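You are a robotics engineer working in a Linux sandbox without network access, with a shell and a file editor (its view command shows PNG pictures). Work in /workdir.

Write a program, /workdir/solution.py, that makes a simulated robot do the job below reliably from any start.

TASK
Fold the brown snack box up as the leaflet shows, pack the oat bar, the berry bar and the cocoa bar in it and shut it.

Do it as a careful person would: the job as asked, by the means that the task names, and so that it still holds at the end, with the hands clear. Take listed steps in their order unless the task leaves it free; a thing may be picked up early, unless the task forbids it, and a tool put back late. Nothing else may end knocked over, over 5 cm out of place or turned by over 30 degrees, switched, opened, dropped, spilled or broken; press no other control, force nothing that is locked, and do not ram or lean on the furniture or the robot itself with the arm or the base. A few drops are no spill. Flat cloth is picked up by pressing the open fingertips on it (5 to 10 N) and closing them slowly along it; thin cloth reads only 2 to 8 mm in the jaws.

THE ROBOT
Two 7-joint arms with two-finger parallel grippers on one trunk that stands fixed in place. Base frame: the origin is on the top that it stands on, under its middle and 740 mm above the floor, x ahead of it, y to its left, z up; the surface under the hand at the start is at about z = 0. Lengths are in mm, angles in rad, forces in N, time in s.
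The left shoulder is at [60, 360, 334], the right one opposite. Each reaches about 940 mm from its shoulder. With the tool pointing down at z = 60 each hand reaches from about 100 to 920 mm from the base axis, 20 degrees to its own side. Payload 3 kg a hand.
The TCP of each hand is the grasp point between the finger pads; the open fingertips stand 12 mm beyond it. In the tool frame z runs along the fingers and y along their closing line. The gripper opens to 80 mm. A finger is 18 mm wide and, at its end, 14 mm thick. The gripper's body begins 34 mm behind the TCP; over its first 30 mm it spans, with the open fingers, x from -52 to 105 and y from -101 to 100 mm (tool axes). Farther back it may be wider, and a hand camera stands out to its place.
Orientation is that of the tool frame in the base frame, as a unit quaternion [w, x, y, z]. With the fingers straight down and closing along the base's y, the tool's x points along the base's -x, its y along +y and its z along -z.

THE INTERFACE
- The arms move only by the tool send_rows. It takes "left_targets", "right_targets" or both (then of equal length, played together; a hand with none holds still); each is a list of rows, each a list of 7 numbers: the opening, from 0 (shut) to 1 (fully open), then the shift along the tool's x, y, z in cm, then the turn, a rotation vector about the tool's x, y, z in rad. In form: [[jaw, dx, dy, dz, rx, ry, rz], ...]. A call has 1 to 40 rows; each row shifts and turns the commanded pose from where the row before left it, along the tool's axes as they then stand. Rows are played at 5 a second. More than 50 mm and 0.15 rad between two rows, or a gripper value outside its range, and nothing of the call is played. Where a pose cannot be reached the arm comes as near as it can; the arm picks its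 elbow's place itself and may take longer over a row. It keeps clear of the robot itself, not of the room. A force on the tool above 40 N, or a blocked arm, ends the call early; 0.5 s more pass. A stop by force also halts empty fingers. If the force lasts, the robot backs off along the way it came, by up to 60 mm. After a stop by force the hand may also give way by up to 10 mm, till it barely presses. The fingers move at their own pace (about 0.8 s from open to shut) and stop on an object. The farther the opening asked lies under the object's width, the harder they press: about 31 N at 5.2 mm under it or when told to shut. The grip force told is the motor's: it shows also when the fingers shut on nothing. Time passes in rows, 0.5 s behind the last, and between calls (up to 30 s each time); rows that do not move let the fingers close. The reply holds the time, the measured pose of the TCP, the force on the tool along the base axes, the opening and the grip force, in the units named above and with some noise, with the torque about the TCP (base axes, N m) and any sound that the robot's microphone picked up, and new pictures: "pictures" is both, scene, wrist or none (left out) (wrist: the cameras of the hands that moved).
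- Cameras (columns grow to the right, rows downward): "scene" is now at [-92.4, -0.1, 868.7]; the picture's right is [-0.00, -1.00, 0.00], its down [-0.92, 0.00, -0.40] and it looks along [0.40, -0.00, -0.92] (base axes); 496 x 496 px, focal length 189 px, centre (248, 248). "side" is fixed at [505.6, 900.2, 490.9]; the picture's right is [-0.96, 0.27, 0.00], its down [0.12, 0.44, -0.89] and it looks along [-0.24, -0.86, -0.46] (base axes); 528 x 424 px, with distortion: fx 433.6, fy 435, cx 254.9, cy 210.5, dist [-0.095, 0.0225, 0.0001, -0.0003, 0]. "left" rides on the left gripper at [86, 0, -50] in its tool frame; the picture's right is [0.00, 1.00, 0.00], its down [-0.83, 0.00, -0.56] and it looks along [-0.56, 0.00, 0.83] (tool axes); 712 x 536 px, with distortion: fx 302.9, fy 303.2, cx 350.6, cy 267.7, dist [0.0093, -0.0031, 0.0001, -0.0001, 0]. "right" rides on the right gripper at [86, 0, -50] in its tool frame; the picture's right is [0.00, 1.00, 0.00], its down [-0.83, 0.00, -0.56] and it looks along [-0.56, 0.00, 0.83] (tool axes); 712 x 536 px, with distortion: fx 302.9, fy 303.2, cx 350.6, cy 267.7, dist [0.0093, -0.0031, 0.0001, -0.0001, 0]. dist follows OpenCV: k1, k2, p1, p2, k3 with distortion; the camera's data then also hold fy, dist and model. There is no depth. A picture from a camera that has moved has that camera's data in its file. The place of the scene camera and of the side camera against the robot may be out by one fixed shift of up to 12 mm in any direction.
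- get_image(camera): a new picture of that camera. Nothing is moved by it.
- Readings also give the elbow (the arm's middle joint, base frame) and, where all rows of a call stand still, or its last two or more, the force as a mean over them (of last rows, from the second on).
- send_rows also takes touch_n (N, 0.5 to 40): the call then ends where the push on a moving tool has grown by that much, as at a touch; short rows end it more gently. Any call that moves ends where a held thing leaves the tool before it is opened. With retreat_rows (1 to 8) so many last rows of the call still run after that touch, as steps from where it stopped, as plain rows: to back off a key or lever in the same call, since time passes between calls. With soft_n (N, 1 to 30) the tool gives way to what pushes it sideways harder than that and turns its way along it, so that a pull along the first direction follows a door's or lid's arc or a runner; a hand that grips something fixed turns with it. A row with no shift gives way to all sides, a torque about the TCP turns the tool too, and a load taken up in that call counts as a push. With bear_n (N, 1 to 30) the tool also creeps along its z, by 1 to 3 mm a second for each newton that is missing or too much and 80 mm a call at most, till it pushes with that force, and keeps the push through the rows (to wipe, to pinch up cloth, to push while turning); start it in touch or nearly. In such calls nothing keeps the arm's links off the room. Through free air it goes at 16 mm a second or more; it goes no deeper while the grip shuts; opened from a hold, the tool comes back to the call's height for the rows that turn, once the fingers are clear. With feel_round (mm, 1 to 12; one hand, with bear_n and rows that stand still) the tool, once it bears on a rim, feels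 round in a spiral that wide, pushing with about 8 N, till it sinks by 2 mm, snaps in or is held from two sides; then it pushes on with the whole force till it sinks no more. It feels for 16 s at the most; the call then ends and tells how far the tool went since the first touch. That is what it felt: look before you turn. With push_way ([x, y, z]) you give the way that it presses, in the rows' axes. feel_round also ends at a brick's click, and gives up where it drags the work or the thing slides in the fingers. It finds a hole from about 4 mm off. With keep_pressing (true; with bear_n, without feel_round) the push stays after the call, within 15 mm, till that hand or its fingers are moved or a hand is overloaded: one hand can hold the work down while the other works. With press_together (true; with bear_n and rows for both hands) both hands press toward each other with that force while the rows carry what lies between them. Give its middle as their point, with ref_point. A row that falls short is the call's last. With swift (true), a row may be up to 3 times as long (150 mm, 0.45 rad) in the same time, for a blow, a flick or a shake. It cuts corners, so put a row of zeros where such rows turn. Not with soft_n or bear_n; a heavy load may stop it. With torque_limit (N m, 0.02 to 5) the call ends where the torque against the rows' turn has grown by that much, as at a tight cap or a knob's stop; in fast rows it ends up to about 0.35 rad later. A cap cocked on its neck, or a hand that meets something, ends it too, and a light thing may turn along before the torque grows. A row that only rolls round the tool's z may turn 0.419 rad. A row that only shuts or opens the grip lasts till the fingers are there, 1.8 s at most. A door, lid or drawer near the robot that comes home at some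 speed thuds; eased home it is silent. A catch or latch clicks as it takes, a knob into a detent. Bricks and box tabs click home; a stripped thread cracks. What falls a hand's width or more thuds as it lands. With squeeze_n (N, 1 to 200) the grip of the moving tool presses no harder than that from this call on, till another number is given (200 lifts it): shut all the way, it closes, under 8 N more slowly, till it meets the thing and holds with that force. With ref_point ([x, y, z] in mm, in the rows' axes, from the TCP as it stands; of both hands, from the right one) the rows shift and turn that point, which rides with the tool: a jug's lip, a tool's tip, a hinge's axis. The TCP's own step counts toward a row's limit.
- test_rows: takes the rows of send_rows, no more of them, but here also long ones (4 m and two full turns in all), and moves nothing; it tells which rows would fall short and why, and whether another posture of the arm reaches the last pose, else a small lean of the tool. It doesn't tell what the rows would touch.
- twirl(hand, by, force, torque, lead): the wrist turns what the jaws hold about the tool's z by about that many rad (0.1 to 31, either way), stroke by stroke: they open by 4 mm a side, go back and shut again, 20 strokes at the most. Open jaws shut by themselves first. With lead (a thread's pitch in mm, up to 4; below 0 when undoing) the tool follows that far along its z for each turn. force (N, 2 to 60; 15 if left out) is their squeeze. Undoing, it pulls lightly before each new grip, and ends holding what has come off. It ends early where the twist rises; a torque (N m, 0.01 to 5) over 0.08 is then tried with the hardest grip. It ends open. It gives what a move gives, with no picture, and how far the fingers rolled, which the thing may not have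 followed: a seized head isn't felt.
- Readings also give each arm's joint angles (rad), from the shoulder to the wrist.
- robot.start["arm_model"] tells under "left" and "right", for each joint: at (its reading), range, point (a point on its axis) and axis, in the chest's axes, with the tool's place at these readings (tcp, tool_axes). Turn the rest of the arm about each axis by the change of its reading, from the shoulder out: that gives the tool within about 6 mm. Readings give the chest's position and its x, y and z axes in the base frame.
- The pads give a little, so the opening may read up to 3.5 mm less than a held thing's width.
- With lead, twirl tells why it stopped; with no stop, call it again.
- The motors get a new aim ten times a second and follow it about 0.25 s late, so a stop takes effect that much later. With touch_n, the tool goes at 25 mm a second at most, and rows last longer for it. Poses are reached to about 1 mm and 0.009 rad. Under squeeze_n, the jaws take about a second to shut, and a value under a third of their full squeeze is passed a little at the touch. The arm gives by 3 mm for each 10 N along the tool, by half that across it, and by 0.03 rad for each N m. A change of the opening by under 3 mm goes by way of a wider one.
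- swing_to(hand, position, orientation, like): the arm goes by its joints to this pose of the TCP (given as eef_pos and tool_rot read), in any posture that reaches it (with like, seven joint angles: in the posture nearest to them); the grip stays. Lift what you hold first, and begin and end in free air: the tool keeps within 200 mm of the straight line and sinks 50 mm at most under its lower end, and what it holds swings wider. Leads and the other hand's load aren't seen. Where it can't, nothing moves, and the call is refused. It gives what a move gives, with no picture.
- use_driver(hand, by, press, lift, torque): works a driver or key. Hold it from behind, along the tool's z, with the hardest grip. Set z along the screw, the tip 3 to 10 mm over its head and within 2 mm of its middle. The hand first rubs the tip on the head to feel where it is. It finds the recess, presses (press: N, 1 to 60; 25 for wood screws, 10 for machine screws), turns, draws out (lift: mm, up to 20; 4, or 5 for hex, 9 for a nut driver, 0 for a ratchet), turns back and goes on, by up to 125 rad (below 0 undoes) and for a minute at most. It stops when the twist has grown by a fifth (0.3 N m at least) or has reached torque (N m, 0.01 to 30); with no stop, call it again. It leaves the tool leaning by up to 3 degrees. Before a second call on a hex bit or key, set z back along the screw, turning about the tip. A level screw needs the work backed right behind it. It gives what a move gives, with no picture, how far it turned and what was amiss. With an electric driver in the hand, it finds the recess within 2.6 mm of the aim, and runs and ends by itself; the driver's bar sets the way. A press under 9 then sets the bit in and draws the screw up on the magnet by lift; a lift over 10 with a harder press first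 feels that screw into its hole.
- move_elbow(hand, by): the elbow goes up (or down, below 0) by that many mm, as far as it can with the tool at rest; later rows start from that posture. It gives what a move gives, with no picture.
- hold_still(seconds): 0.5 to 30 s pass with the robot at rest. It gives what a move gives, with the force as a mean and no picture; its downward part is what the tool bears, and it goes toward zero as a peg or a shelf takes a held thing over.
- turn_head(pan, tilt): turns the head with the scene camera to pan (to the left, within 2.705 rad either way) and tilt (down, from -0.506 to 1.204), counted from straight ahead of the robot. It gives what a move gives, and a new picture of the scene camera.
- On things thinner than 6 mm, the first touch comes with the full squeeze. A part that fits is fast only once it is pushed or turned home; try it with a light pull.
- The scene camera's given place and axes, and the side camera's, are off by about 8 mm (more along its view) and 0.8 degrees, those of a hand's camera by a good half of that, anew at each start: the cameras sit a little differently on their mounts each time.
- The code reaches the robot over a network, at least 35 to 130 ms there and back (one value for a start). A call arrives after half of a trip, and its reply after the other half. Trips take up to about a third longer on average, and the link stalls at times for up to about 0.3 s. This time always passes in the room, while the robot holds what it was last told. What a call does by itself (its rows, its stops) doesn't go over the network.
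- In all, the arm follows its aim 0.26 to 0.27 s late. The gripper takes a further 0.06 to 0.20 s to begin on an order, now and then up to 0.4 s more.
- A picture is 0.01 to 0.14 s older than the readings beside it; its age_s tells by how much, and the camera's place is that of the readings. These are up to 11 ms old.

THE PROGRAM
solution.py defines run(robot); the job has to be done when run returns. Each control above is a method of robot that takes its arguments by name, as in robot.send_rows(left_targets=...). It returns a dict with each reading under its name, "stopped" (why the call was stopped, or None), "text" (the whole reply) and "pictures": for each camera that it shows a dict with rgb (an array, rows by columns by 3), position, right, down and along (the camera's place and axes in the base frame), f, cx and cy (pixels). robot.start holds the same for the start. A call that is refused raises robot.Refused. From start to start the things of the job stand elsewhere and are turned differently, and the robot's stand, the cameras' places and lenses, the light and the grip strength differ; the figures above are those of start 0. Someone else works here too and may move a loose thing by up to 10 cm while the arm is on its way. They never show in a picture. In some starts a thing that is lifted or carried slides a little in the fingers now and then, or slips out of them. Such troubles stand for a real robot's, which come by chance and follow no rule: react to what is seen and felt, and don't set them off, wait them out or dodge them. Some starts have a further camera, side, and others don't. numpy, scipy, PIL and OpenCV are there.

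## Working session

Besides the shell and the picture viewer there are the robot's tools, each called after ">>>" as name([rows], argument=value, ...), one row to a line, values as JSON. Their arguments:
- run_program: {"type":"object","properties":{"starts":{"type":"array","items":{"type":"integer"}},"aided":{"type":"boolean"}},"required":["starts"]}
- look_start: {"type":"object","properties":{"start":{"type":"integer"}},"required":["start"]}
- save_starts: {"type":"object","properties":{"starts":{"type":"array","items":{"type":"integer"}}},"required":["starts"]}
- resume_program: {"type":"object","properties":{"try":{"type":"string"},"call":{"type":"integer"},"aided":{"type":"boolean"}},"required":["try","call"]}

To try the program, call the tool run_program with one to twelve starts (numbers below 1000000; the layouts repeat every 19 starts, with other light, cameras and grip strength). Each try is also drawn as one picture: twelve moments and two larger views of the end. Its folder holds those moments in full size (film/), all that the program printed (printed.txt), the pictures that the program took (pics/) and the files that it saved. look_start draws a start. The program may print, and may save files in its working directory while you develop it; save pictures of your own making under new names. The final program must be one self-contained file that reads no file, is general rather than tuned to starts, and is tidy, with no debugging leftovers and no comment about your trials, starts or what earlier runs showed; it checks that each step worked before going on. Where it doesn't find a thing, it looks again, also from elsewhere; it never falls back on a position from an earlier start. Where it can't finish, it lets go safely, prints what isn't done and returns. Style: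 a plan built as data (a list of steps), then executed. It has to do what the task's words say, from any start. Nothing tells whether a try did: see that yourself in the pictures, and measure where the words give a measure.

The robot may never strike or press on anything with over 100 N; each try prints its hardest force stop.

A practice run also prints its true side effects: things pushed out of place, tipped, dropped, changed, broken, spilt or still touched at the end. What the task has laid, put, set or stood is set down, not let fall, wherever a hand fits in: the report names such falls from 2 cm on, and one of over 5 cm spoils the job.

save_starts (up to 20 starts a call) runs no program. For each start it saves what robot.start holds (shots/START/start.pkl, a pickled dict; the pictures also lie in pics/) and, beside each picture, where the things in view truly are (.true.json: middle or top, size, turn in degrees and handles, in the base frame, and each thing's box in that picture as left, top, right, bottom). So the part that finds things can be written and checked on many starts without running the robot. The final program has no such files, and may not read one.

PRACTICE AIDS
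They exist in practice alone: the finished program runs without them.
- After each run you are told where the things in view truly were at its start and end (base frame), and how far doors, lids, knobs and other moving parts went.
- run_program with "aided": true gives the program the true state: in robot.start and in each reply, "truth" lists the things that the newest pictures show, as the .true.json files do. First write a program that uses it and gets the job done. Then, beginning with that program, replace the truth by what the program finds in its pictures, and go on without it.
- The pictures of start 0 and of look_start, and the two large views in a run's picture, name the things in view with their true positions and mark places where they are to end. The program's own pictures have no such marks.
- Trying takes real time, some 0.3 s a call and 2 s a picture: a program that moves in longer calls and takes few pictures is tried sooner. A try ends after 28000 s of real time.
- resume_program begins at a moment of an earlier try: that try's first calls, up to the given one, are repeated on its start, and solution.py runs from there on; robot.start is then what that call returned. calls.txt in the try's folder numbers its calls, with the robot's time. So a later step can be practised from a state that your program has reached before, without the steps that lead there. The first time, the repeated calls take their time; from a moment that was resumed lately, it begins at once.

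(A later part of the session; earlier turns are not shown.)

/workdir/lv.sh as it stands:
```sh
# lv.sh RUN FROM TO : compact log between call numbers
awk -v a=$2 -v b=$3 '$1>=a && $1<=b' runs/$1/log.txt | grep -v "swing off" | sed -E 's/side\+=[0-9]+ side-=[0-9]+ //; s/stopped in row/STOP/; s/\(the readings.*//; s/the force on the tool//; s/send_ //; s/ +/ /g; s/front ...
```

>>> run_program(starts=[100,108,110,112,113,114,115,116,117,118,119,127], aided=true)

```text
start 100: the program ran to its end; ended at 1098 s after 695 calls; force stops 0; side effects: none; picture: runs/113_start100/film.png
truly, at the start (base frame, mm): brown snack box middle [106.0, -195.0, 2.0], turned -174.0 degrees; oat bar middle [311.0, -134.0, 10.0], turned -123.0 degrees; brown snack box inside top [106.0, -197.0, 3.0], turned -174.0 degrees; berry bar middle [266.0, 200.0, 10.0], turned -150.0 degrees; cocoa bar middle [534.0, -467.0, 10.0], turned 150.0 degrees; leaflet middle [484.0, -136.0, 133.0], turned -88.0 degrees; brown snack box left lid wing middle [228.0, -413.0, 2.0], turned to 0.0 degrees (shut 90.0, open 0.0); charging chart middle [761.0, -150.0, 133.0], turned 90.0 degrees; brown snack box lid flap middle [138.0, -525.0, 2.0], turned to 0.0 degrees (shut 90.0, open 0.0); brown snack box lid middle [128.0, -420.0, 2.0], turned to 0.0 degrees (shut 90.0, open 0.0); brown snack box left back ear middle [227.0, -299.0, 2.0], turned to 0.0 degrees (shut 90.0, open 0.0); battery pack middle [500.0, 170.0, 13.0], turned -168.0 degrees; brown snack box back wall middle [117.0, -310.0, 2.0], turned to -0.0 degrees (shut 90.0, open 0.0); brown snack box right lid wing middle [29.0, -432.0, 2.0], turned to 0.0 degrees (shut 90.0, open 0.0)
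truly, at the end (base frame, mm): brown snack box middle [277.0, 43.0, 2.0], turned -180.0 degrees; oat bar middle [278.0, -19.0, 13.0], turned 0.0 degrees; brown snack box inside top [277.0, 41.0, 3.0], turned -180.0 degrees; berry bar middle [278.0, 17.0, 13.0], turned -180.0 degrees; cocoa bar middle [277.0, 79.0, 13.0], turned -180.0 degrees; leaflet middle [486.0, -133.0, 133.0], turned -88.0 degrees
truly, parts that move: brown snack box left lid wing turns from 90 (shut) to 0 (open) degrees: 0 at the start, 0 to 158.5 on the way, 93.7 at the end; brown snack box lid flap turns from 90 (shut) to 0 (open) degrees: 0 at the start, 0 to 106.7 on the way, 86.9 at the end; brown snack box lid turns from 90 (shut) to 0 (open) degrees: 0 at the start, -1.9 to 92.7 on the way, 92.7 at the end; brown snack box left back ear turns from 90 (shut) to 0 (open) degrees: 0 at the start, -12.8 to 158.4 on the way, 89.4 at the end; brown snack box back wall turns from 90 (shut) to 0 (open) degrees: -0 at the start, -0.3 to 90.5 on the way, 87.3 at the end; brown snack box right lid wing turns from 90 (shut) to 0 (open) degrees: 0 at the start, 0 to 153.7 on the way, 90.9 at the end; brown snack box left side turns from 90 (shut) to 0 (open) degrees: 0 at the start, 0 to 140.6 on the way, 89.5 at the end; brown snack box left front ear turns from 90 (shut) to 0 (open) degrees: -0 at the start, -12.8 to 167.1 on the way, 89.6 at the end
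end 694 1098 s; real 1748 cpu 91 (276.0,42.4,0.3) side+=88 side-=89 fe+=92 fe-=82 be+=88 be-=84 front=87 top=77 inner=84 back=86 lid=88 flap=65 wing+=94 wing-=90

start 108: the program ran to its end; ended at 1131 s after 703 calls; force stops 0; side effects: none; picture: runs/113_start108/film.png
truly, at the start (base frame, mm): brown snack box middle [48.0, -175.0, 2.0], turned 160.0 degrees; oat bar middle [362.0, 394.0, 10.0], turned 178.0 degrees; brown snack box inside top [47.0, -176.0, 3.0], turned 160.0 degrees; berry bar middle [344.0, 257.0, 10.0], turned 106.0 degrees; cocoa bar middle [466.0, -472.0, 10.0], turned -109.0 degrees; charging chart middle [711.0, -100.0, 133.0], turned 90.0 degrees; leaflet middle [383.0, -141.0, 133.0], turned -97.0 degrees; battery pack middle [910.0, 100.0, 28.0], turned 90.0 degrees; battery pack middle [910.0, 210.0, 28.0], turned 90.0 degrees; battery pack middle [450.0, 220.0, 13.0], turned -168.0 degrees
truly, at the end (base frame, mm): brown snack box middle [158.0, 43.0, 2.0], turned -180.0 degrees; oat bar middle [157.0, -23.0, 13.0], turned -180.0 degrees; brown snack box inside top [158.0, 41.0, 3.0], turned -180.0 degrees; berry bar middle [156.0, 16.0, 13.0], turned 0.0 degrees; leaflet middle [384.0, -143.0, 133.0], turned -96.0 degrees
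truly, parts that move: brown snack box left back ear turns from 90 (shut) to 0 (open) degrees: 0 at the start, -11 to 157.6 on the way, 89.4 at the end; brown snack box left side turns from 90 (shut) to 0 (open) degrees: 0 at the start, 0 to 139.8 on the way, 89.2 at the end; brown snack box left front ear turns from 90 (shut) to 0 (open) degrees: -0 at the start, -11 to 156.2 on the way, 89.6 at the end; brown snack box inner wall turns from 90 (shut) to 0 (open) degrees: 0 at the start, 0 to 108.2 on the way, 93.1 at the end; brown snack box wall top turns from 90 (shut) to 0 (open) degrees: -0 at the start, -0.2 to 97.5 on the way, 86.1 at the end; brown snack box front wall turns from 90 (shut) to 0 (open) degrees: -0 at the start, -0.1 to 90.6 on the way, 89.4 at the end; brown snack box back wall turns from 90 (shut) to 0 (open) degrees: -0 at the start, -0.1 to 90.5 on the way, 87.3 at the end; brown snack box right side turns from 90 (shut) to 0 (open) degrees: 0 at the start, 0 to 138 on the way, 89.5 at the end
   ! 556 18 pack oat: the oat bar is hard to reach
end 702 1131 s; real 1770 cpu 86 (157.5,41.7,0.2) side+=88 side-=89 fe+=82 fe-=82 be+=87 be-=84 front=87 top=75 inner=82 back=86 lid=87 flap=65 wing+=93 wing-=90

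start 110: the program ran to its end; ended at 1164 s after 709 calls; force stops 0; side effects: none; picture: runs/113_start110/film.png
truly, at the start (base frame, mm): brown snack box middle [100.0, 163.0, 2.0], turned -172.0 degrees; oat bar middle [273.0, 382.0, 10.0], turned 169.0 degrees; brown snack box inside top [100.0, 161.0, 3.0], turned -172.0 degrees; berry bar middle [458.0, 561.0, 10.0], turned 162.0 degrees; cocoa bar middle [313.0, -249.0, 10.0], turned 32.0 degrees; leaflet middle [430.0, 77.0, 133.0], turned -93.0 degrees; charging chart middle [711.0, 100.0, 133.0], turned 90.0 degrees; battery pack middle [450.0, 420.0, 13.0], turned -168.0 degrees; brown snack box left front ear middle [192.0, 294.0, 2.0], turned to -0.0 degrees (shut 90.0, open 0.0)
truly, at the end (base frame, mm): brown snack box middle [219.0, 40.0, 2.0], turned 179.0 degrees; oat bar middle [217.0, -24.0, 13.0], turned -1.0 degrees; brown snack box inside top [219.0, 38.0, 3.0], turned 179.0 degrees; berry bar middle [219.0, 14.0, 13.0], turned 0.0 degrees; cocoa bar middle [219.0, 74.0, 13.0], turned 180.0 degrees; battery pack middle [450.0, 420.0, 13.0], turned -168.0 degrees
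truly, parts that move: brown snack box left front ear turns from 90 (shut) to 0 (open) degrees: -0 at the start, -10.6 to 168.4 on the way, 89.6 at the end; brown snack box left back ear turns from 90 (shut) to 0 (open) degrees: 0 at the start, -10.6 to 156.5 on the way, 89.4 at the end; brown snack box left lid wing turns from 90 (shut) to 0 (open) degrees: 0 at the start, 0 to 157.7 on the way, 93.1 at the end; brown snack box left side turns from 90 (shut) to 0 (open) degrees: 0 at the start, 0 to 139.6 on the way, 89.1 at the end; brown snack box back wall turns from 90 (shut) to 0 (open) degrees: -0 at the start, -0.7 to 90.5 on the way, 87.3 at the end; brown snack box lid turns from 90 (shut) to 0 (open) degrees: 0 at the start, -1.8 to 92.3 on the way, 92.3 at the end; brown snack box front wall turns from 90 (shut) to 0 (open) degrees: -0 at the start, -0.1 to 90.6 on the way, 89.4 at the end; brown snack box wall top turns from 90 (shut) to 0 (open) degrees: -0 at the start, -0.2 to 97.8 on the way, 85.8 at the end
end 709 1164 s; real 1787 cpu 87 (217.8,38.7,-0.6) side+=87 side-=90 fe+=92 fe-=82 be+=87 be-=85 front=87 top=75 inner=82 back=87 lid=87 flap=66 wing+=91 wing-=90

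start 112: the program ran to its end; ended at 1249 s after 789 calls; force stops 2, the hardest at 40 N; side effects: none; picture: runs/113_start112/film.png
truly, at the start (base frame, mm): brown snack box middle [126.0, -176.0, 2.0], turned -156.0 degrees; oat bar middle [363.0, 330.0, 10.0], turned -176.0 degrees; brown snack box inside top [126.0, -178.0, 3.0], turned -156.0 degrees; berry bar middle [510.0, 294.0, 10.0], turned 3.0 degrees; cocoa bar middle [325.0, -330.0, 13.0], turned 108.0 degrees; leaflet middle [503.0, -212.0, 133.0], turned -86.0 degrees; battery pack middle [500.0, 170.0, 13.0], turned -168.0 degrees; charging chart middle [761.0, -150.0, 133.0], turned 90.0 degrees; brown snack box left lid wing middle [311.0, -344.0, 2.0], turned to -0.0 degrees (shut 90.0, open 0.0); brown snack box left back ear middle [273.0, -236.0, 2.0], turned to 0.0 degrees (shut 90.0, open 0.0)
truly, at the end (base frame, mm): brown snack box middle [287.0, 42.0, 2.0], turned 180.0 degrees; oat bar middle [288.0, -21.0, 13.0], turned 180.0 degrees; brown snack box inside top [287.0, 40.0, 3.0], turned 180.0 degrees; berry bar middle [286.0, 16.0, 13.0], turned -1.0 degrees; cocoa bar middle [285.0, 78.0, 13.0], turned 179.0 degrees; leaflet middle [505.0, -212.0, 133.0], turned -86.0 degrees
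truly, parts that move: brown snack box left lid wing turns from 90 (shut) to 0 (open) degrees: -0 at the start, -0 to 157.6 on the way, 93.1 at the end; brown snack box left back ear turns from 90 (shut) to 0 (open) degrees: 0 at the start, -12.5 to 156.6 on the way, 89.4 at the end; brown snack box lid turns from 90 (shut) to 0 (open) degrees: 0 at the start, -1.9 to 92.7 on the way, 92.7 at the end; brown snack box lid flap turns from 90 (shut) to 0 (open) degrees: 0 at the start, 0 to 107.6 on the way, 86.9 at the end; brown snack box back wall turns from 90 (shut) to 0 (open) degrees: -0 at the start, -0.4 to 90.5 on the way, 87.3 at the end; brown snack box right lid wing turns from 90 (shut) to 0 (open) degrees: 0 at the start, 0 to 154.9 on the way, 91.3 at the end; brown snack box left side turns from 90 (shut) to 0 (open) degrees: 0 at the start, 0 to 140.5 on the way, 89.5 at the end; brown snack box left front ear turns from 90 (shut) to 0 (open) degrees: 0 at the start, -12.5 to 156 on the way, 89.6 at the end
   ! 199 7 fold_side side-: the left hand was stopped: stopped in row 9 (right hand): the force on the tool passed its limit at 40 N (the 
   ! 250 8 fold_ear front ear-: the left hand was stopped: stopped in row 17 (right hand): the force on the tool passed its limit at 40 N (the
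end 789 1249 s; real 1918 cpu 101 (285.4,40.5,-0.4) side+=87 side-=89 fe+=89 fe-=86 be+=84 be-=84 front=85 top=76 inner=84 back=88 lid=86 flap=66 wing+=91 wing-=91

start 113: the program ran to its end; ended at 1483 s after 960 calls; force stops 2, the hardest at 40 N; side effects: none; picture: runs/113_start113/film.png
truly, at the start (base frame, mm): brown snack box middle [229.0, -226.0, 2.0], turned -170.0 degrees; oat bar middle [322.0, 287.0, 10.0], turned -15.0 degrees; brown snack box inside top [230.0, -227.0, 3.0], turned -170.0 degrees; berry bar middle [162.0, 143.0, 10.0], turned -146.0 degrees; cocoa bar middle [504.0, -467.0, 10.0], turned -179.0 degrees; brown snack box left lid wing middle [368.0, -433.0, 2.0], turned to 0.0 degrees (shut 90.0, open 0.0); leaflet middle [514.0, -160.0, 133.0], turned -90.0 degrees; brown snack box left back ear middle [358.0, -320.0, 2.0], turned to 0.0 degrees (shut 90.0, open 0.0); battery pack middle [500.0, 170.0, 13.0], turned -168.0 degrees; brown snack box lid middle [268.0, -448.0, 2.0], turned to 0.0 degrees (shut 90.0, open 0.0); brown snack box lid flap middle [287.0, -551.0, 2.0], turned to 0.0 degrees (shut 90.0, open 0.0); brown snack box left side middle [338.0, -207.0, 2.0], turned to 0.0 degrees (shut 90.0, open 0.0); brown snack box back wall middle [249.0, -339.0, 2.0], turned to -0.0 degrees (shut 90.0, open 0.0); charging chart middle [761.0, -150.0, 133.0], turned 90.0 degrees; brown snack box right lid wing middle [170.0, -468.0, 2.0], turned to 0.0 degrees (shut 90.0, open 0.0); brown snack box left front ear middle [317.0, -91.0, 2.0], turned to -0.0 degrees (shut 90.0, open 0.0)
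truly, at the end (base frame, mm): brown snack box middle [315.0, 34.0, 2.0], turned -180.0 degrees; oat bar middle [344.0, 389.0, 10.0], turned 0.0 degrees; brown snack box inside top [315.0, 32.0, 3.0], turned -180.0 degrees; berry bar middle [521.0, 333.0, 10.0], turned 178.0 degrees; cocoa bar middle [504.0, -467.0, 10.0], turned -179.0 degrees; brown snack box left side middle [401.0, 34.0, 25.0], turned to 89.7 degrees (shut 90.0, open 0.0); brown snack box wall top middle [314.0, 122.0, 49.0], turned to 87.2 degrees (shut 90.0, open 0.0); brown snack box left front ear middle [372.0, 122.0, 25.0], turned to 89.6 degrees (shut 90.0, open 0.0); brown snack box left back ear middle [375.0, -57.0, 25.0], turned to 84.2 degrees (shut 90.0, open 0.0); brown snack box inner wall middle [314.0, 118.0, 26.0], turned to 91.9 degrees (shut 90.0, open 0.0); brown snack box front wall middle [314.0, 126.0, 25.0], turned to 89.4 degrees (shut 90.0, open 0.0); brown snack box left lid wing middle [395.0, -169.0, 84.0], turned to 95.2 degrees (shut 90.0, open 0.0); brown snack box right side middle [228.0, 34.0, 25.0], turned to 89.5 degrees (shut 90.0, open 0.0); brown snack box back wall middle [315.0, -78.0, 13.0], turned to 30.0 degrees (shut 90.0, open 0.0); brown snack box right back ear middle [254.0, -57.0, 25.0], turned to 84.8 degrees (shut 90.0, open 0.0); brown snack box lid middle [315.0, -175.0, 66.0], turned to -1.8 degrees (shut 90.0, open 0.0)
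truly, parts that move: brown snack box left lid wing turns from 90 (shut) to 0 (open) degrees: 0 at the start, 0 to 159.5 on the way, 95.2 at the end; brown snack box left back ear turns from 90 (shut) to 0 (open) degrees: 0 at the start, -13.6 to 155.4 on the way, 84.2 at the end; brown snack box lid turns from 90 (shut) to 0 (open) degrees: 0 at the start, -1.9 to 2.3 on the way, -1.8 at the end; brown snack box lid flap turns from 90 (shut) to 0 (open) degrees: 0 at the start, 0 to 107.6 on the way, 58.9 at the end; brown snack box left side turns from 90 (shut) to 0 (open) degrees: 0 at the start, 0 to 141 on the way, 89.7 at the end; brown snack box back wall turns from 90 (shut) to 0 (open) degrees: -0 at the start, -0.1 to 87.6 on the way, 30 at the end; brown snack box right lid wing turns from 90 (shut) to 0 (open) degrees: 0 at the start, 0 to 153.3 on the way, 91.5 at the end; brown snack box left front ear turns from 90 (shut) to 0 (open) degrees: -0 at the start, -13.7 to 166.7 on the way, 89.6 at the end
   ! 186 8 fold_ear front ear-: the left hand was stopped: stopped in row 19 (right hand): the force on the tool passed its limit at 40 N (the
   ! 347 12 raise_front: the left hand was stopped: stopped in row 1 (right hand): the force on the tool passed its limit at 40 N (the 
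   ! 670 18 pack oat: no free place for the oat bar
   ! 711 18 pack oat: no free place for the oat bar
   ! 752 18 pack oat: no free place for the oat bar
   ! 793 18 pack oat: no free place for the oat bar
   ! 834 18 pack oat: no free place for the oat bar
   ! 875 18 pack oat: no free place for the oat bar
   ! 916 18 pack oat: no free place for the oat bar
   ! 957 18 pack oat: no free place for the oat bar
FAILED 18 pack the oat bar no free place for the oat bar
end 960 1483 s; real 2232 cpu 194 (314.0,32.4,0.3) side+=87 side-=89 fe+=90 fe-=81 be+=88 be-=88 front=86 top=76 inner=82 back=29 flap=59 wing+=94 wing-=89

start 114: the program ran to its end; ended at 1230 s after 762 calls; force stops 0; side effects: none; picture: runs/113_start114/film.png
truly, at the start (base frame, mm): brown snack box middle [191.0, -192.0, 2.0], turned 169.0 degrees; oat bar middle [277.0, 389.0, 10.0], turned 148.0 degrees; brown snack box inside top [191.0, -194.0, 3.0], turned 169.0 degrees; berry bar middle [452.0, 433.0, 10.0], turned 47.0 degrees; cocoa bar middle [421.0, -520.0, 10.0], turned -11.0 degrees; battery pack middle [500.0, 270.0, 13.0], turned -168.0 degrees; leaflet middle [461.0, -100.0, 133.0], turned -82.0 degrees; charging chart middle [761.0, -50.0, 133.0], turned 90.0 degrees; brown snack box left side middle [299.0, -213.0, 2.0], turned to 0.0 degrees (shut 90.0, open 0.0); brown snack box left back ear middle [277.0, -326.0, 2.0], turned to 0.0 degrees (shut 90.0, open 0.0); brown snack box left front ear middle [322.0, -98.0, 2.0], turned to -0.0 degrees (shut 90.0, open 0.0); brown snack box left lid wing middle [245.0, -436.0, 2.0], turned to 0.0 degrees (shut 90.0, open 0.0); brown snack box back wall middle [169.0, -305.0, 2.0], turned to -0.0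 degrees (shut 90.0, open 0.0); brown snack box inner wall middle [224.0, -27.0, 2.0], turned to 0.0 degrees (shut 90.0, open 0.0)
truly, at the end (base frame, mm): brown snack box middle [231.0, 42.0, 2.0], turned 180.0 degrees; oat bar middle [231.0, -23.0, 13.0], turned -180.0 degrees; brown snack box inside top [231.0, 40.0, 3.0], turned 180.0 degrees; berry bar middle [232.0, 15.0, 13.0], turned 0.0 degrees; cocoa bar middle [232.0, 76.0, 13.0], turned 0.0 degrees; leaflet middle [465.0, -102.0, 133.0], turned -82.0 degrees
truly, parts that move: brown snack box left side turns from 90 (shut) to 0 (open) degrees: 0 at the start, 0 to 137.1 on the way, 89.3 at the end; brown snack box left back ear turns from 90 (shut) to 0 (open) degrees: 0 at the start, -5.4 to 157.4 on the way, 89.4 at the end; brown snack box left front ear turns from 90 (shut) to 0 (open) degrees: -0 at the start, -5.4 to 155 on the way, 89.6 at the end; brown snack box left lid wing turns from 90 (shut) to 0 (open) degrees: 0 at the start, 0 to 160.9 on the way, 95.3 at the end; brown snack box back wall turns from 90 (shut) to 0 (open) degrees: -0 at the start, -0.1 to 90.5 on the way, 87.3 at the end; brown snack box inner wall turns from 90 (shut) to 0 (open) degrees: 0 at the start, -1 to 107.8 on the way, 92.9 at the end; brown snack box lid turns from 90 (shut) to 0 (open) degrees: 0 at the start, -1.9 to 93 on the way, 93 at the end; brown snack box lid flap turns from 90 (shut) to 0 (open) degrees: 0 at the start, 0 to 108.4 on the way, 86.7 at the end
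   ! 383 12 raise_front: the edge slips off the finger
end 762 1229 s; real 1884 cpu 90 (230.8,39.8,0.0) side+=88 side-=89 fe+=82 fe-=82 be+=84 be-=85 front=86 top=74 inner=83 back=87 lid=86 flap=66 wing+=94 wing-=90

start 115: the program ran to its end; ended at 1190 s after 730 calls; force stops 0; side effects: none; picture: runs/113_start115/film.png
truly, at the start (base frame, mm): brown snack box middle [40.0, 192.0, 2.0], turned -179.0 degrees; oat bar middle [264.0, 520.0, 10.0], turned 140.0 degrees; brown snack box inside top [40.0, 191.0, 3.0], turned -179.0 degrees; berry bar middle [388.0, 611.0, 10.0], turned 80.0 degrees; cocoa bar middle [271.0, -205.0, 10.0], turned 15.0 degrees; charging chart middle [711.0, 100.0, 133.0], turned 90.0 degrees; battery pack middle [450.0, 420.0, 13.0], turned -168.0 degrees; leaflet middle [402.0, 109.0, 133.0], turned -86.0 degrees
truly, at the end (base frame, mm): brown snack box middle [187.0, 40.0, 2.0], turned -180.0 degrees; oat bar middle [184.0, -23.0, 13.0], turned 0.0 degrees; brown snack box inside top [187.0, 38.0, 3.0], turned -180.0 degrees; berry bar middle [188.0, 14.0, 13.0], turned 0.0 degrees; battery pack middle [450.0, 420.0, 13.0], turned -168.0 degrees
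truly, parts that move: brown snack box left back ear turns from 90 (shut) to 0 (open) degrees: 0 at the start, -11.7 to 155.4 on the way, 89.4 at the end; brown snack box left side turns from 90 (shut) to 0 (open) degrees: 0 at the start, 0 to 140.1 on the way, 89.2 at the end; brown snack box left lid wing turns from 90 (shut) to 0 (open) degrees: 0 at the start, 0 to 159.2 on the way, 94 at the end; brown snack box left front ear turns from 90 (shut) to 0 (open) degrees: -0 at the start, -11.7 to 166.6 on the way, 89.6 at the end; brown snack box back wall turns from 90 (shut) to 0 (open) degrees: -0 at the start, -0.4 to 90.5 on the way, 87.3 at the end; brown snack box lid turns from 90 (shut) to 0 (open) degrees: 0 at the start, -1.9 to 92.7 on the way, 92.7 at the end; brown snack box lid flap turns from 90 (shut) to 0 (open) degrees: 0 at the start, 0 to 107.9 on the way, 86.9 at the end; brown snack box right lid wing turns from 90 (shut) to 0 (open) degrees: 0 at the start, 0 to 152.7 on the way, 90.5 at the end
   ! 566 18 pack oat: the oat bar is hard to reach
   ! 581 18 pack oat: the oat bar is not in the fingers
end 730 1190 s; real 1829 cpu 96 (185.1,39.1,0.2) side+=87 side-=89 fe+=90 fe-=82 be+=85 be-=84 front=87 top=76 inner=82 back=86 lid=87 flap=66 wing+=93 wing-=90

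start 116: the program ran to its end; ended at 1285 s after 856 calls; force stops 1, the hardest at 40 N; side effects: none; picture: runs/113_start116/film.png
truly, at the start (base frame, mm): brown snack box middle [191.0, -168.0, 2.0], turned 161.0 degrees; oat bar middle [339.0, 349.0, 10.0], turned -95.0 degrees; brown snack box inside top [190.0, -169.0, 3.0], turned 161.0 degrees; berry bar middle [497.0, 340.0, 10.0], turned 172.0 degrees; cocoa bar middle [483.0, -441.0, 10.0], turned -13.0 degrees; leaflet middle [477.0, -139.0, 133.0], turned -93.0 degrees; battery pack middle [500.0, 170.0, 13.0], turned -168.0 degrees; charging chart middle [761.0, -150.0, 133.0], turned 90.0 degrees; brown snack box left front ear middle [333.0, -92.0, 2.0], turned to -0.0 degrees (shut 90.0, open 0.0); brown snack box left side middle [295.0, -203.0, 2.0], turned to 0.0 degrees (shut 90.0, open 0.0); brown snack box left back ear middle [258.0, -312.0, 2.0], turned to 0.0 degrees (shut 90.0, open 0.0); brown snack box front wall middle [228.0, -59.0, 2.0], turned to -0.0 degrees (shut 90.0, open 0.0)
truly, at the end (base frame, mm): brown snack box middle [266.0, 38.0, 2.0], turned -179.0 degrees; oat bar middle [267.0, -26.0, 13.0], turned -180.0 degrees; brown snack box inside top [266.0, 37.0, 3.0], turned -179.0 degrees; berry bar middle [263.0, 13.0, 13.0], turned -179.0 degrees; leaflet middle [479.0, -141.0, 133.0], turned -93.0 degrees
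truly, parts that move: brown snack box left front ear turns from 90 (shut) to 0 (open) degrees: -0 at the start, -10.5 to 164.2 on the way, 89.6 at the end; brown snack box left side turns from 90 (shut) to 0 (open) degrees: 0 at the start, 0 to 139.5 on the way, 89.5 at the end; brown snack box left back ear turns from 90 (shut) to 0 (open) degrees: 0 at the start, -10.5 to 155.4 on the way, 89.4 at the end; brown snack box front wall turns from 90 (shut) to 0 (open) degrees: -0 at the start, -0.1 to 90.6 on the way, 89.4 at the end; brown snack box left lid wing turns from 90 (shut) to 0 (open) degrees: 0 at the start, 0 to 157.6 on the way, 92.9 at the end; brown snack box back wall turns from 90 (shut) to 0 (open) degrees: -0 at the start, -0.4 to 90.5 on the way, 87.4 at the end; brown snack box lid turns from 90 (shut) to 0 (open) degrees: 0 at the start, -2.4 to 93.4 on the way, 93.4 at the end; brown snack box wall top turns from 90 (shut) to 0 (open) degrees: -0 at the start, -0.3 to 97.4 on the way, 85.5 at the end
   ! 161 5 clear_bar cocoa: the cocoa bar is still in the way
   ! 618 16 fold_on_lid wing+: the right hand was stopped: stopped in row 8 (left hand): the force on the tool passed its limit at 40 N (the 
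end 855 1284 s; real 1974 cpu 105 (264.9,36.8,0.5) side+=87 side-=89 fe+=90 fe-=81 be+=83 be-=85 front=86 top=77 inner=84 back=87 lid=86 flap=66 wing+=92 wing-=88

start 117: the program ran to its end; ended at 1136 s after 710 calls; force stops 1, the hardest at 40 N; side effects: none; picture: runs/113_start117/film.png
truly, at the start (base frame, mm): brown snack box middle [163.0, 128.0, 2.0], turned 167.0 degrees; oat bar middle [401.0, 259.0, 10.0], turned -98.0 degrees; brown snack box inside top [163.0, 126.0, 3.0], turned 167.0 degrees; berry bar middle [277.0, 475.0, 10.0], turned -148.0 degrees; cocoa bar middle [487.0, -386.0, 10.0], turned -80.0 degrees; charging chart middle [761.0, 50.0, 133.0], turned 90.0 degrees; leaflet middle [473.0, -60.0, 133.0], turned -96.0 degrees; battery pack middle [500.0, 370.0, 13.0], turned -168.0 degrees; brown snack box left side middle [270.0, 103.0, 2.0], turned to 0.0 degrees (shut 90.0, open 0.0); brown snack box left front ear middle [296.0, 218.0, 2.0], turned to -0.0 degrees (shut 90.0, open 0.0); battery pack middle [960.0, 250.0, 28.0], turned 90.0 degrees
truly, at the end (base frame, mm): brown snack box middle [250.0, 37.0, 2.0], turned -180.0 degrees; oat bar middle [253.0, -28.0, 13.0], turned 1.0 degrees; brown snack box inside top [250.0, 35.0, 3.0], turned -180.0 degrees; berry bar middle [247.0, 10.0, 13.0], turned 0.0 degrees; cocoa bar middle [248.0, 70.0, 13.0], turned 1.0 degrees; leaflet middle [474.0, -62.0, 133.0], turned -96.0 degrees
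truly, parts that move: brown snack box left side turns from 90 (shut) to 0 (open) degrees: 0 at the start, 0 to 139 on the way, 89.3 at the end; brown snack box left front ear turns from 90 (shut) to 0 (open) degrees: -0 at the start, -9.4 to 165.7 on the way, 89.6 at the end; brown snack box left back ear turns from 90 (shut) to 0 (open) degrees: 0 at the start, -9.4 to 155.6 on the way, 89.4 at the end; brown snack box left lid wing turns from 90 (shut) to 0 (open) degrees: 0 at the start, 0 to 157.8 on the way, 93 at the end; brown snack box inner wall turns from 90 (shut) to 0 (open) degrees: 0 at the start, 0 to 104.2 on the way, 93.2 at the end; brown snack box wall top turns from 90 (shut) to 0 (open) degrees: -0 at the start, -0.3 to 97.8 on the way, 85.9 at the end; brown snack box front wall turns from 90 (shut) to 0 (open) degrees: -0 at the start, -0 to 90.6 on the way, 89.4 at the end; brown snack box right front ear turns from 90 (shut) to 0 (open) degrees: -0 at the start, -9.8 to 154.5 on the way, 89.6 at the end
   ! 295 12 raise_front: the left hand was stopped: stopped in row 1 (right hand): the force on the tool passed its limit at 40 N (the 
   ! 585 19 pack berry: the berry bar is hard to reach
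end 710 1136 s; real 1784 cpu 90 (249.9,34.7,0.4) side+=88 side-=88 fe+=90 fe-=81 be+=84 be-=84 front=86 top=76 inner=82 back=87 lid=87 flap=65 wing+=92 wing-=90

start 118: the program ran to its end; ended at 1180 s after 721 calls; force stops 0; side effects: none; picture: runs/113_start118/film.png
truly, at the start (base frame, mm): brown snack box middle [197.0, -119.0, 2.0], turned 143.0 degrees; oat bar middle [551.0, 444.0, 10.0], turned 60.0 degrees; brown snack box inside top [195.0, -120.0, 3.0], turned 143.0 degrees; berry bar middle [327.0, 366.0, 10.0], turned -175.0 degrees; cocoa bar middle [438.0, -478.0, 10.0], turned 58.0 degrees; leaflet middle [500.0, -62.0, 133.0], turned -91.0 degrees; battery pack middle [500.0, 270.0, 13.0], turned -168.0 degrees; brown snack box left front ear middle [355.0, -91.0, 2.0], turned to -0.0 degrees (shut 90.0, open 0.0); brown snack box left side middle [284.0, -185.0, 2.0], turned to 0.0 degrees (shut 90.0, open 0.0); charging chart middle [761.0, -50.0, 133.0], turned 90.0 degrees; brown snack box left back ear middle [215.0, -277.0, 2.0], turned to 0.0 degrees (shut 90.0, open 0.0); brown snack box front wall middle [266.0, -27.0, 2.0], turned to -0.0 degrees (shut 90.0, open 0.0); brown snack box wall top middle [282.0, -5.0, 2.0], turned to -0.0 degrees (shut 90.0, open 0.0); brown snack box inner wall middle [298.0, 16.0, 2.0], turned to 0.0 degrees (shut 90.0, open 0.0); battery pack middle [960.0, 260.0, 28.0], turned 90.0 degrees; battery pack middle [960.0, 150.0, 28.0], turned 90.0 degrees
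truly, at the end (base frame, mm): brown snack box middle [297.0, 41.0, 2.0], turned 180.0 degrees; oat bar middle [299.0, -25.0, 13.0], turned 0.0 degrees; brown snack box inside top [297.0, 39.0, 3.0], turned 180.0 degrees; berry bar middle [293.0, 11.0, 13.0], turned -180.0 degrees; cocoa bar middle [297.0, 76.0, 13.0], turned 180.0 degrees
truly, parts that move: brown snack box left front ear turns from 90 (shut) to 0 (open) degrees: -0 at the start, -8.6 to 156.7 on the way, 89.6 at the end; brown snack box left side turns from 90 (shut) to 0 (open) degrees: 0 at the start, 0 to 138.7 on the way, 89.3 at the end; brown snack box left back ear turns from 90 (shut) to 0 (open) degrees: 0 at the start, -8.6 to 154.2 on the way, 89.4 at the end; brown snack box front wall turns from 90 (shut) to 0 (open) degrees: -0 at the start, -0.1 to 90.6 on the way, 89.4 at the end; brown snack box wall top turns from 90 (shut) to 0 (open) degrees: -0 at the start, -0.1 to 97.6 on the way, 85.7 at the end; brown snack box inner wall turns from 90 (shut) to 0 (open) degrees: 0 at the start, -0.9 to 102.7 on the way, 93.4 at the end; brown snack box back wall turns from 90 (shut) to 0 (open) degrees: -0 at the start, -0.5 to 90.5 on the way, 87.4 at the end; brown snack box left lid wing turns from 90 (shut) to 0 (open) degrees: 0 at the start, 0 to 159.8 on the way, 94.1 at the end
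   ! 45 4 clear_bar berry: the berry bar is not in the fingers
   ! 596 19 pack berry: the berry bar is hard to reach
end 721 1179 s; real 1801 cpu 85 (296.6,40.1,-0.1) side+=88 side-=88 fe+=88 fe-=82 be+=84 be-=86 front=87 top=76 inner=84 back=86 lid=87 flap=65 wing+=93 wing-=85

start 119: the program ran to its end; ended at 1222 s after 728 calls; force stops 1, the hardest at 40 N; side effects: none; picture: runs/113_start119/film.png
truly, at the start (base frame, mm): brown snack box middle [106.0, -195.0, 2.0], turned -174.0 degrees; oat bar middle [311.0, -134.0, 10.0], turned -123.0 degrees; brown snack box inside top [106.0, -197.0, 3.0], turned -174.0 degrees; berry bar middle [266.0, 200.0, 10.0], turned -150.0 degrees; cocoa bar middle [534.0, -467.0, 10.0], turned 150.0 degrees; leaflet middle [484.0, -136.0, 133.0], turned -88.0 degrees; charging chart middle [761.0, -150.0, 133.0], turned 90.0 degrees; brown snack box left lid wing middle [228.0, -413.0, 2.0], turned to 0.0 degrees (shut 90.0, open 0.0); battery pack middle [500.0, 170.0, 13.0], turned -168.0 degrees; brown snack box left back ear middle [227.0, -299.0, 2.0], turned to 0.0 degrees (shut 90.0, open 0.0); brown snack box lid flap middle [138.0, -525.0, 2.0], turned to 0.0 degrees (shut 90.0, open 0.0); brown snack box lid middle [128.0, -420.0, 2.0], turned to 0.0 degrees (shut 90.0, open 0.0)
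truly, at the end (base frame, mm): brown snack box middle [278.0, 41.0, 2.0], turned -180.0 degrees; oat bar middle [279.0, -22.0, 13.0], turned 0.0 degrees; brown snack box inside top [278.0, 39.0, 3.0], turned -180.0 degrees; berry bar middle [280.0, 16.0, 13.0], turned -179.0 degrees; cocoa bar middle [276.0, 76.0, 13.0], turned -180.0 degrees; leaflet middle [485.0, -135.0, 133.0], turned -88.0 degrees
truly, parts that move: brown snack box left lid wing turns from 90 (shut) to 0 (open) degrees: 0 at the start, 0 to 159 on the way, 94 at the end; brown snack box left back ear turns from 90 (shut) to 0 (open) degrees: 0 at the start, -13 to 157.7 on the way, 89.4 at the end; brown snack box lid flap turns from 90 (shut) to 0 (open) degrees: 0 at the start, 0 to 107.8 on the way, 87.3 at the end; brown snack box lid turns from 90 (shut) to 0 (open) degrees: 0 at the start, -1.8 to 92.1 on the way, 92.1 at the end; brown snack box back wall turns from 90 (shut) to 0 (open) degrees: -0 at the start, -0.2 to 90.5 on the way, 87.3 at the end; brown snack box left side turns from 90 (shut) to 0 (open) degrees: 0 at the start, 0 to 140.7 on the way, 89.5 at the end; brown snack box left front ear turns from 90 (shut) to 0 (open) degrees: -0 at the start, -13 to 156.1 on the way, 89.6 at the end; brown snack box front wall turns from 90 (shut) to 0 (open) degrees: -0 at the start, -0 to 90.6 on the way, 89.4 at the end
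   ! 208 8 fold_ear front ear-: the left hand was stopped: stopped in row 18 (right hand): the force on the tool passed its limit at 40 N (the
end 728 1222 s; real 1847 cpu 91 (276.8,39.8,0.3) side+=87 side-=89 fe+=89 fe-=81 be+=87 be-=85 front=86 top=74 inner=82 back=87 lid=86 flap=65 wing+=92 wing-=90

start 127: the program ran to its end; ended at 1214 s after 729 calls; force stops 0; side effects: none; picture: runs/113_start127/film.png
truly, at the start (base frame, mm): brown snack box middle [48.0, -175.0, 2.0], turned 160.0 degrees; oat bar middle [362.0, 394.0, 10.0], turned 178.0 degrees; brown snack box inside top [47.0, -176.0, 3.0], turned 160.0 degrees; berry bar middle [344.0, 257.0, 10.0], turned 106.0 degrees; cocoa bar middle [466.0, -472.0, 10.0], turned -109.0 degrees; leaflet middle [383.0, -141.0, 133.0], turned -97.0 degrees; charging chart middle [711.0, -100.0, 133.0], turned 90.0 degrees; battery pack middle [910.0, 100.0, 28.0], turned 90.0 degrees; battery pack middle [450.0, 220.0, 13.0], turned -168.0 degrees; battery pack middle [910.0, 210.0, 28.0], turned 90.0 degrees
truly, at the end (base frame, mm): brown snack box middle [159.0, 42.0, 2.0], turned 180.0 degrees; oat bar middle [159.0, -23.0, 13.0], turned 180.0 degrees; brown snack box inside top [159.0, 40.0, 3.0], turned 180.0 degrees; berry bar middle [161.0, 15.0, 13.0], turned -1.0 degrees; cocoa bar middle [158.0, 77.0, 13.0], turned 0.0 degrees; leaflet middle [381.0, -144.0, 133.0], turned -97.0 degrees
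truly, parts that move: brown snack box left back ear turns from 90 (shut) to 0 (open) degrees: 0 at the start, -9.7 to 157.9 on the way, 89.4 at the end; brown snack box left side turns from 90 (shut) to 0 (open) degrees: 0 at the start, 0 to 139.2 on the way, 89.1 at the end; brown snack box left front ear turns from 90 (shut) to 0 (open) degrees: -0 at the start, -9.7 to 165.2 on the way, 89.6 at the end; brown snack box wall top turns from 90 (shut) to 0 (open) degrees: -0 at the start, -0.3 to 97.3 on the way, 85.8 at the end; brown snack box inner wall turns from 90 (shut) to 0 (open) degrees: 0 at the start, -1.5 to 109.5 on the way, 93.3 at the end; brown snack box front wall turns from 90 (shut) to 0 (open) degrees: -0 at the start, -0.1 to 90.6 on the way, 89.4 at the end; brown snack box back wall turns from 90 (shut) to 0 (open) degrees: -0 at the start, -0.6 to 90.5 on the way, 87.3 at the end; brown snack box right side turns from 90 (shut) to 0 (open) degrees: 0 at the start, 0 to 138.6 on the way, 89.1 at the end
   ! 585 18 pack oat: the oat bar is hard to reach
end 729 1213 s; real 1846 cpu 93 (158.6,41.1,-0.4) side+=87 side-=89 fe+=90 fe-=82 be+=90 be-=84 front=87 top=75 inner=84 back=87 lid=87 flap=65 wing+=93 wing-=90
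```

```bash
cd /workdir; sh lv.sh 113_start113 30 80 150 | grep "find_bar\|begin\|STEP"; sh lv.sh 113_start113 630 672 150 | grep -v swing; for s in 108 115 117 118 127; do echo == $s; grep "find_bar\|begin\|STEP\|TROUB" runs/113_start$s/log.txt | awk '/STEP 3/,/STEP 6/; /STEP 18/,/STEP 21/' | grep -v "find_bar \[[0-9]*\] " | sed -E 's/err.*//; s/ +/ /g' | cut -c1-90 | tr '\n' ';'; echo; done
```

```text
 38 59.0 find_bar [14, 15, 16] battery [503. 166.4 0. 102.1] err [4.1 2.2 0. ] 0.1 1.8s
 38 59.0 == STEP 3 clear_bar oat real 105 cpu 14
 38 59.0 find_bar [14, 15, 16] oat [321.6 286. 0. -15.5] err [-0.2 -1.1 0. ] -0.5 0.9s
 38 59.0 find_bar [14, 15, 16] berry [162.1 142.9 0. 32.9] err [-0. 0.1 0. ] -1.1 0.8s
 38 59.0 find_bar [14, 15, 16] cocoa [ 503.1 -468.3 0. 1.6] err [0.9 1.3 0. ] 0.6 1.2s
 38 59.0 begin 40 l[322,286,0,164,-30]
 41 75.0 find_bar [17] oat [320.5 287.3 0. 164.7] err [-1.5 -0.1 0. ] -0.3 0.4s
 54 90.4 find_bar [18, 19, 20] oat [343.6 388.3 0. -0.1] err [-0.4 -0.7 0. ] -0.1 1.6s
 54 90.4 == STEP 4 clear_bar berry real 159 cpu 22
 54 90.4 find_bar [18, 19, 20] berry [161.9 142.4 0. 33.1] err [0.4 0.4 0. ] -0.9 1.7s
 54 90.4 begin 36 r[162,142,0,213,18]
 58 100.2 find_bar [21] berry [159.4 141.9 0. 33.5] err [ 2.8 -0.5 0. ] -0.5 1.0s
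 76 125.5 find_bar [22, 23, 24] berry [520.8 331.5 0. -2.8] err [0.1 1.5 0. ] -0.8 0.8s
 76 125.5 == STEP 5 clear_bar cocoa real 217 cpu 27
 76 125.5 find_bar [22, 23, 24] cocoa [ 503.5 -468.4 0. 1.5] err [0.6 1.4 0. ] 0.5 0.7s
 76 125.5 == STEP 6 fold_side side+ real 218 cpu 28
 76 125.5 begin 32 l at [-52.1 128.7 18.4] to (221.4,-62.4,5.0) 
 630 1033.8 r [-90.5 -48.3 84.7] F [-0.3 -0.2 0.1] w 40.0
 631 1033.8 fit_box [111] (313.4,33.7,0.2) fe+=90 fe-=82 be+=85 be-=86 front=86 top=78 inner=82 back=32 flap=60 wing+=94 wing-=91 err [-1.2 -0. ] 0.1 
 635 1039.4 find_leaflet [112, 113, 114] (array([ 513.2, -161. ]), np.float64(0.7974850885080075)) err [-0.8 -1. ] 0.8 1.0s
 635 1039.4 find_bar [112, 113, 114] oat [343.6 388.4 0. 0. ] err [-0.4 -0.6 0. ] 0.0 0.8s
 640 1048.7 r [ 15.3 -411.8 370.4] F [ 0.4 -0.4 0.4] w 79.7
 670 1090.1 !! TROUBLE no free place for the oat bar
== 108
 53 74.4 == STEP 3 clear_bar oat real 136 cpu 13; 53 74.4 find_bar [19, 20, 21] oat [361.5 392.8 0. -2.3] ; 53 74.4 find_bar [19, 20, 21] b; 53 74.4 find_bar [19, 20, 21] cocoa [ 466.6 -473.5 0. 70.5] ; 53 74.4 == STEP 4 clear_bar b; 53 74.4 find_bar [19, 20, 21] b; 53 74.4 begin 20 l[344,258,0,107,-18] fi20; 70 107.3 find_bar [23, 24, 25] b; 70 107.3 == STEP 5 clear_bar cocoa real 193 cpu 22; 70 107.3 find_bar [23, 24, 25] cocoa [ 466.5 -473.6 0. 70.4] ; 70 107.3 == STEP 6 fold_side side+ real 196 cpu 23; 519 855.3 == STEP 18 pack oat real 1399 cpu 60; 519 855.3 begin 37 r[-89,-50,90,45,1]; 534 880.5 find_bar [98, 99, 100] oat [361.6 392.9 0. -2.3] ; 534 880.5 begin 7 r[362,393,0,-2,-18]; 556 919.6 !! TROUBLE the oat bar is hard to reach; 564 929.5 find_bar [104, 105, 106] oat [ 310.4 -585.2 0. 90. ] ; 564 929.5 begin 26 r[310,-585,0,90,0]; 585 959.6 == STEP 19 pack b; 589 962.7 find_bar [111, 112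, 113] b; 589 962.7 begin 61 l[551,405,0,271,0] ah-21; 613 999.4 == STEP 20 pack cocoa real 1596 cpu 75; 617 1002.9 find_bar [118, 119, 120] cocoa [ 466.4 -473.7 0. 70.6] ; 617 1002.9 begin 61 r[466,-474,0,251,0]; 637 1031.7 == STEP 21 shut real 1641 cpu 78;
== 115
 55 78.6 == STEP 3 clear_bar oat real 149 cpu 14; 55 78.6 find_bar [19, 20, 21] oat [263.4 519.9 0. 140.8] ; 55 78.6 find_bar [19, 20, 21] b; 55 78.6 find_bar [19, 20, 21] cocoa [ 269.2 -205.6 0. 15.2] ; 55 78.6 == STEP 4 clear_bar b; 55 78.6 find_bar [19, 20, 21] b; 55 78.6 == STEP 5 clear_bar cocoa real 161 cpu 20; 55 78.6 find_bar [19, 20, 21] cocoa [ 269.2 -205.6 0. 15.2] ; 55 78.6 begin 61 l[269,-206,0,15,0]; 77 122.5 find_bar [23, 24, 25] cocoa [ 462. -292.2 0. 89.9] ; 77 122.5 == STEP 6 fold_side side+ real 224 cpu 25; 538 907.6 == STEP 18 pack oat real 1480 cpu 70; 538 907.6 begin 37 r[-89,-50,90,45,1]; 553 932.3 find_bar [102, 103, 104] oat [263.4 520. 0. 140.8] ; 553 932.3 begin 16 l[263,520,0,141,-30] jo16; 566 952.4 !! TROUBLE the oat bar is hard to reach; 575 962.7 find_bar [108, 109, 110] oat [551.5 611.5 0. 90.4] ; 575 962.7 begin 61 l[552,611,0,90,0] ah-22; 581 975.1 !! TROUBLE the oat bar is not in the fingers; 592 988.0 find_bar [114, 115, 116] oat [517.4 638.6 0. 96.5] ; 592 988.0 begin 49 l[517,639,0,96,0] ah12; 613 1016.6 == STEP 19 pack b; 617 1020.5 find_bar [121, 122, 123] b; 617 1020.5 begin 61 l[388,614,0,261,0]; 642 1057.2 == STEP 20 pack cocoa real 1673 cpu 83; 646 1060.8 find_bar [128, 129, 130] cocoa [ 462.8 -292.5 0. 89.9] ; 646 1060.8 begin 17 r[463,-292,0,270,0] bo20; 665 1088.9 == STEP 21 shut real 1716 cpu 87;
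== 117
 59 88.7 == STEP 3 clear_bar oat real 155 cpu 16; 59 88.7 find_bar [19, 20, 21] oat [401.4 257.3 0. 81.9] ; 59 88.7 find_bar [19, 20, 21] b; 59 88.7 find_bar [19, 20, 21] cocoa [ 486.8 -388.8 0. 99.5] ; 59 88.7 begin 36 l[401,257,0,82,0]; 76 121.7 find_bar [23, 24, 25] oat [460.9 560.1 0. -0.9] ; 76 121.7 == STEP 4 clear_bar b; 76 121.7 find_bar [23, 24, 25] b; 76 121.7 == STEP 5 clear_bar cocoa real 219 cpu 25; 76 121.7 find_bar [23, 24, 25] cocoa [ 486.8 -388.6 0. 99.5] ; 76 121.7 == STEP 6 fold_side side+ real 224 cpu 26; 534 882.9 == STEP 18 pack oat real 1447 cpu 65; 534 882.9 begin 37 r[-89,-50,90,45,1]; 549 907.1 find_bar [99, 100, 101] oat [461.3 560.2 0. 179.1] ; 549 907.1 begin 56 l[461,560,0,179,0]; 569 935.6 == STEP 19 pack b; 573 939.1 find_bar [106, 107, 108] b; 573 939.1 begin 37 l[277,474,0,212,-30]; 585 958.4 !! TROUBLE the b; 594 967.8 find_bar [112, 113, 114] b; 594 967.8 begin 12 l[309,557,0,180,0] jo12; 620 1004.2 == STEP 20 pack cocoa real 1616 cpu 78; 624 1008.0 find_bar [119, 120, 121] cocoa [ 487.5 -391.4 0. 99.4] ; 624 1008.0 begin 55 r[487,-391,0,279,0]; 643 1037.2 == STEP 21 shut real 1657 cpu 82;
== 118
 39 58.3 == STEP 3 clear_bar oat real 112 cpu 13; 39 58.3 find_bar [14, 15, 16] oat [551.8 442. 0. 60.4] ; 39 58.3 find_bar [14, 15, 16] b; 39 58.3 find_bar [14, 15, 16] cocoa [ 437.2 -480.2 0. 58.3] ; 39 58.3 == STEP 4 clear_bar b; 39 58.3 find_bar [14, 15, 16] b; 39 58.3 begin 40 l[326,365,0,185,-30]; 45 81.9 !! TROUBLE the b; 52 88.4 find_bar [18, 19, 20] b; 52 88.4 == STEP 5 clear_bar cocoa real 165 cpu 22; 52 88.4 find_bar [18, 19, 20] cocoa [ 437.1 -480.1 0. 58.1] ; 52 88.4 == STEP 6 fold_side side+ real 170 cpu 24; 546 921.3 == STEP 18 pack oat real 1492 cpu 61; 546 921.3 begin 37 r[-89,-50,90,45,1]; 561 946.8 find_bar [99, 100,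 101] oat [551.9 442.1 0. 60.3] ; 561 946.8 begin 61 l[552,442,0,60,0] ah-12; 580 973.8 == STEP 19 pack b; 584 977.7 find_bar [106, 107, 108] b; 584 977.7 begin 40 l[299,443,0,185,-30]; 596 997.3 !! TROUBLE the b; 605 1005.6 find_bar [112, 113, 114] b; 605 1005.6 begin 49 l[427,454,0,0,0]; 631 1043.8 == STEP 20 pack cocoa real 1646 cpu 72; 635 1047.9 find_bar [119, 120, 121] cocoa [ 437.3 -479.9 0. 58.2] ; 635 1047.9 begin 52 r[437,-480,0,58,0]; 655 1080.2 == STEP 21 shut real 1692 cpu 77;
== 127
 53 80.6 == STEP 3 clear_bar oat real 152 cpu 14; 53 80.6 find_bar [19, 20, 21] oat [361.7 392.8 0. -2.4] ; 53 80.6 find_bar [19, 20, 21] b; 53 80.6 find_bar [19, 20, 21] cocoa [ 469.1 -473.4 0. 70.8] ; 53 80.6 == STEP 4 clear_bar b; 53 80.6 find_bar [19, 20, 21] b; 53 80.6 begin 21 l[344,258,0,107,-18] fi21; 70 116.3 find_bar [23, 24, 25] b; 70 116.3 == STEP 5 clear_bar cocoa real 223 cpu 23; 70 116.3 find_bar [23, 24, 25] cocoa [ 469.1 -473.3 0. 70.5] ; 70 116.3 == STEP 6 fold_side side+ real 225 cpu 24; 550 929.6 == STEP 18 pack oat real 1505 cpu 63; 550 929.6 begin 37 r[-89,-50,90,45,1]; 565 954.9 find_bar [102, 103, 104] oat [362.1 393. 0. 177.5] ; 565 954.9 begin 7 r[362,393,0,357,-18]; 585 996.0 !! TROUBLE the oat bar is hard to reach; 593 1005.2 find_bar [108, 109, 110] oat [ 340.8 -553.6 0. 90. ] ; 593 1005.2 begin 29 r[341,-554,0,270,0]; 612 1036.1 == STEP 19 pack b; 616 1039.5 find_bar [115, 116, 117] b; 616 1039.5 begin 61 l[552,405,0,270,0] ah-22; 640 1076.7 == STEP 20 pack cocoa real 1687 cpu 81; 644 1080.3 find_bar [122, 123, 124] cocoa [ 469. -473.4 0. 70.6] ; 644 1080.3 begin 61 r[469,-473,0,251,0]; 664 1111.2 == STEP 21 shut real 1731 cpu 85;
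```

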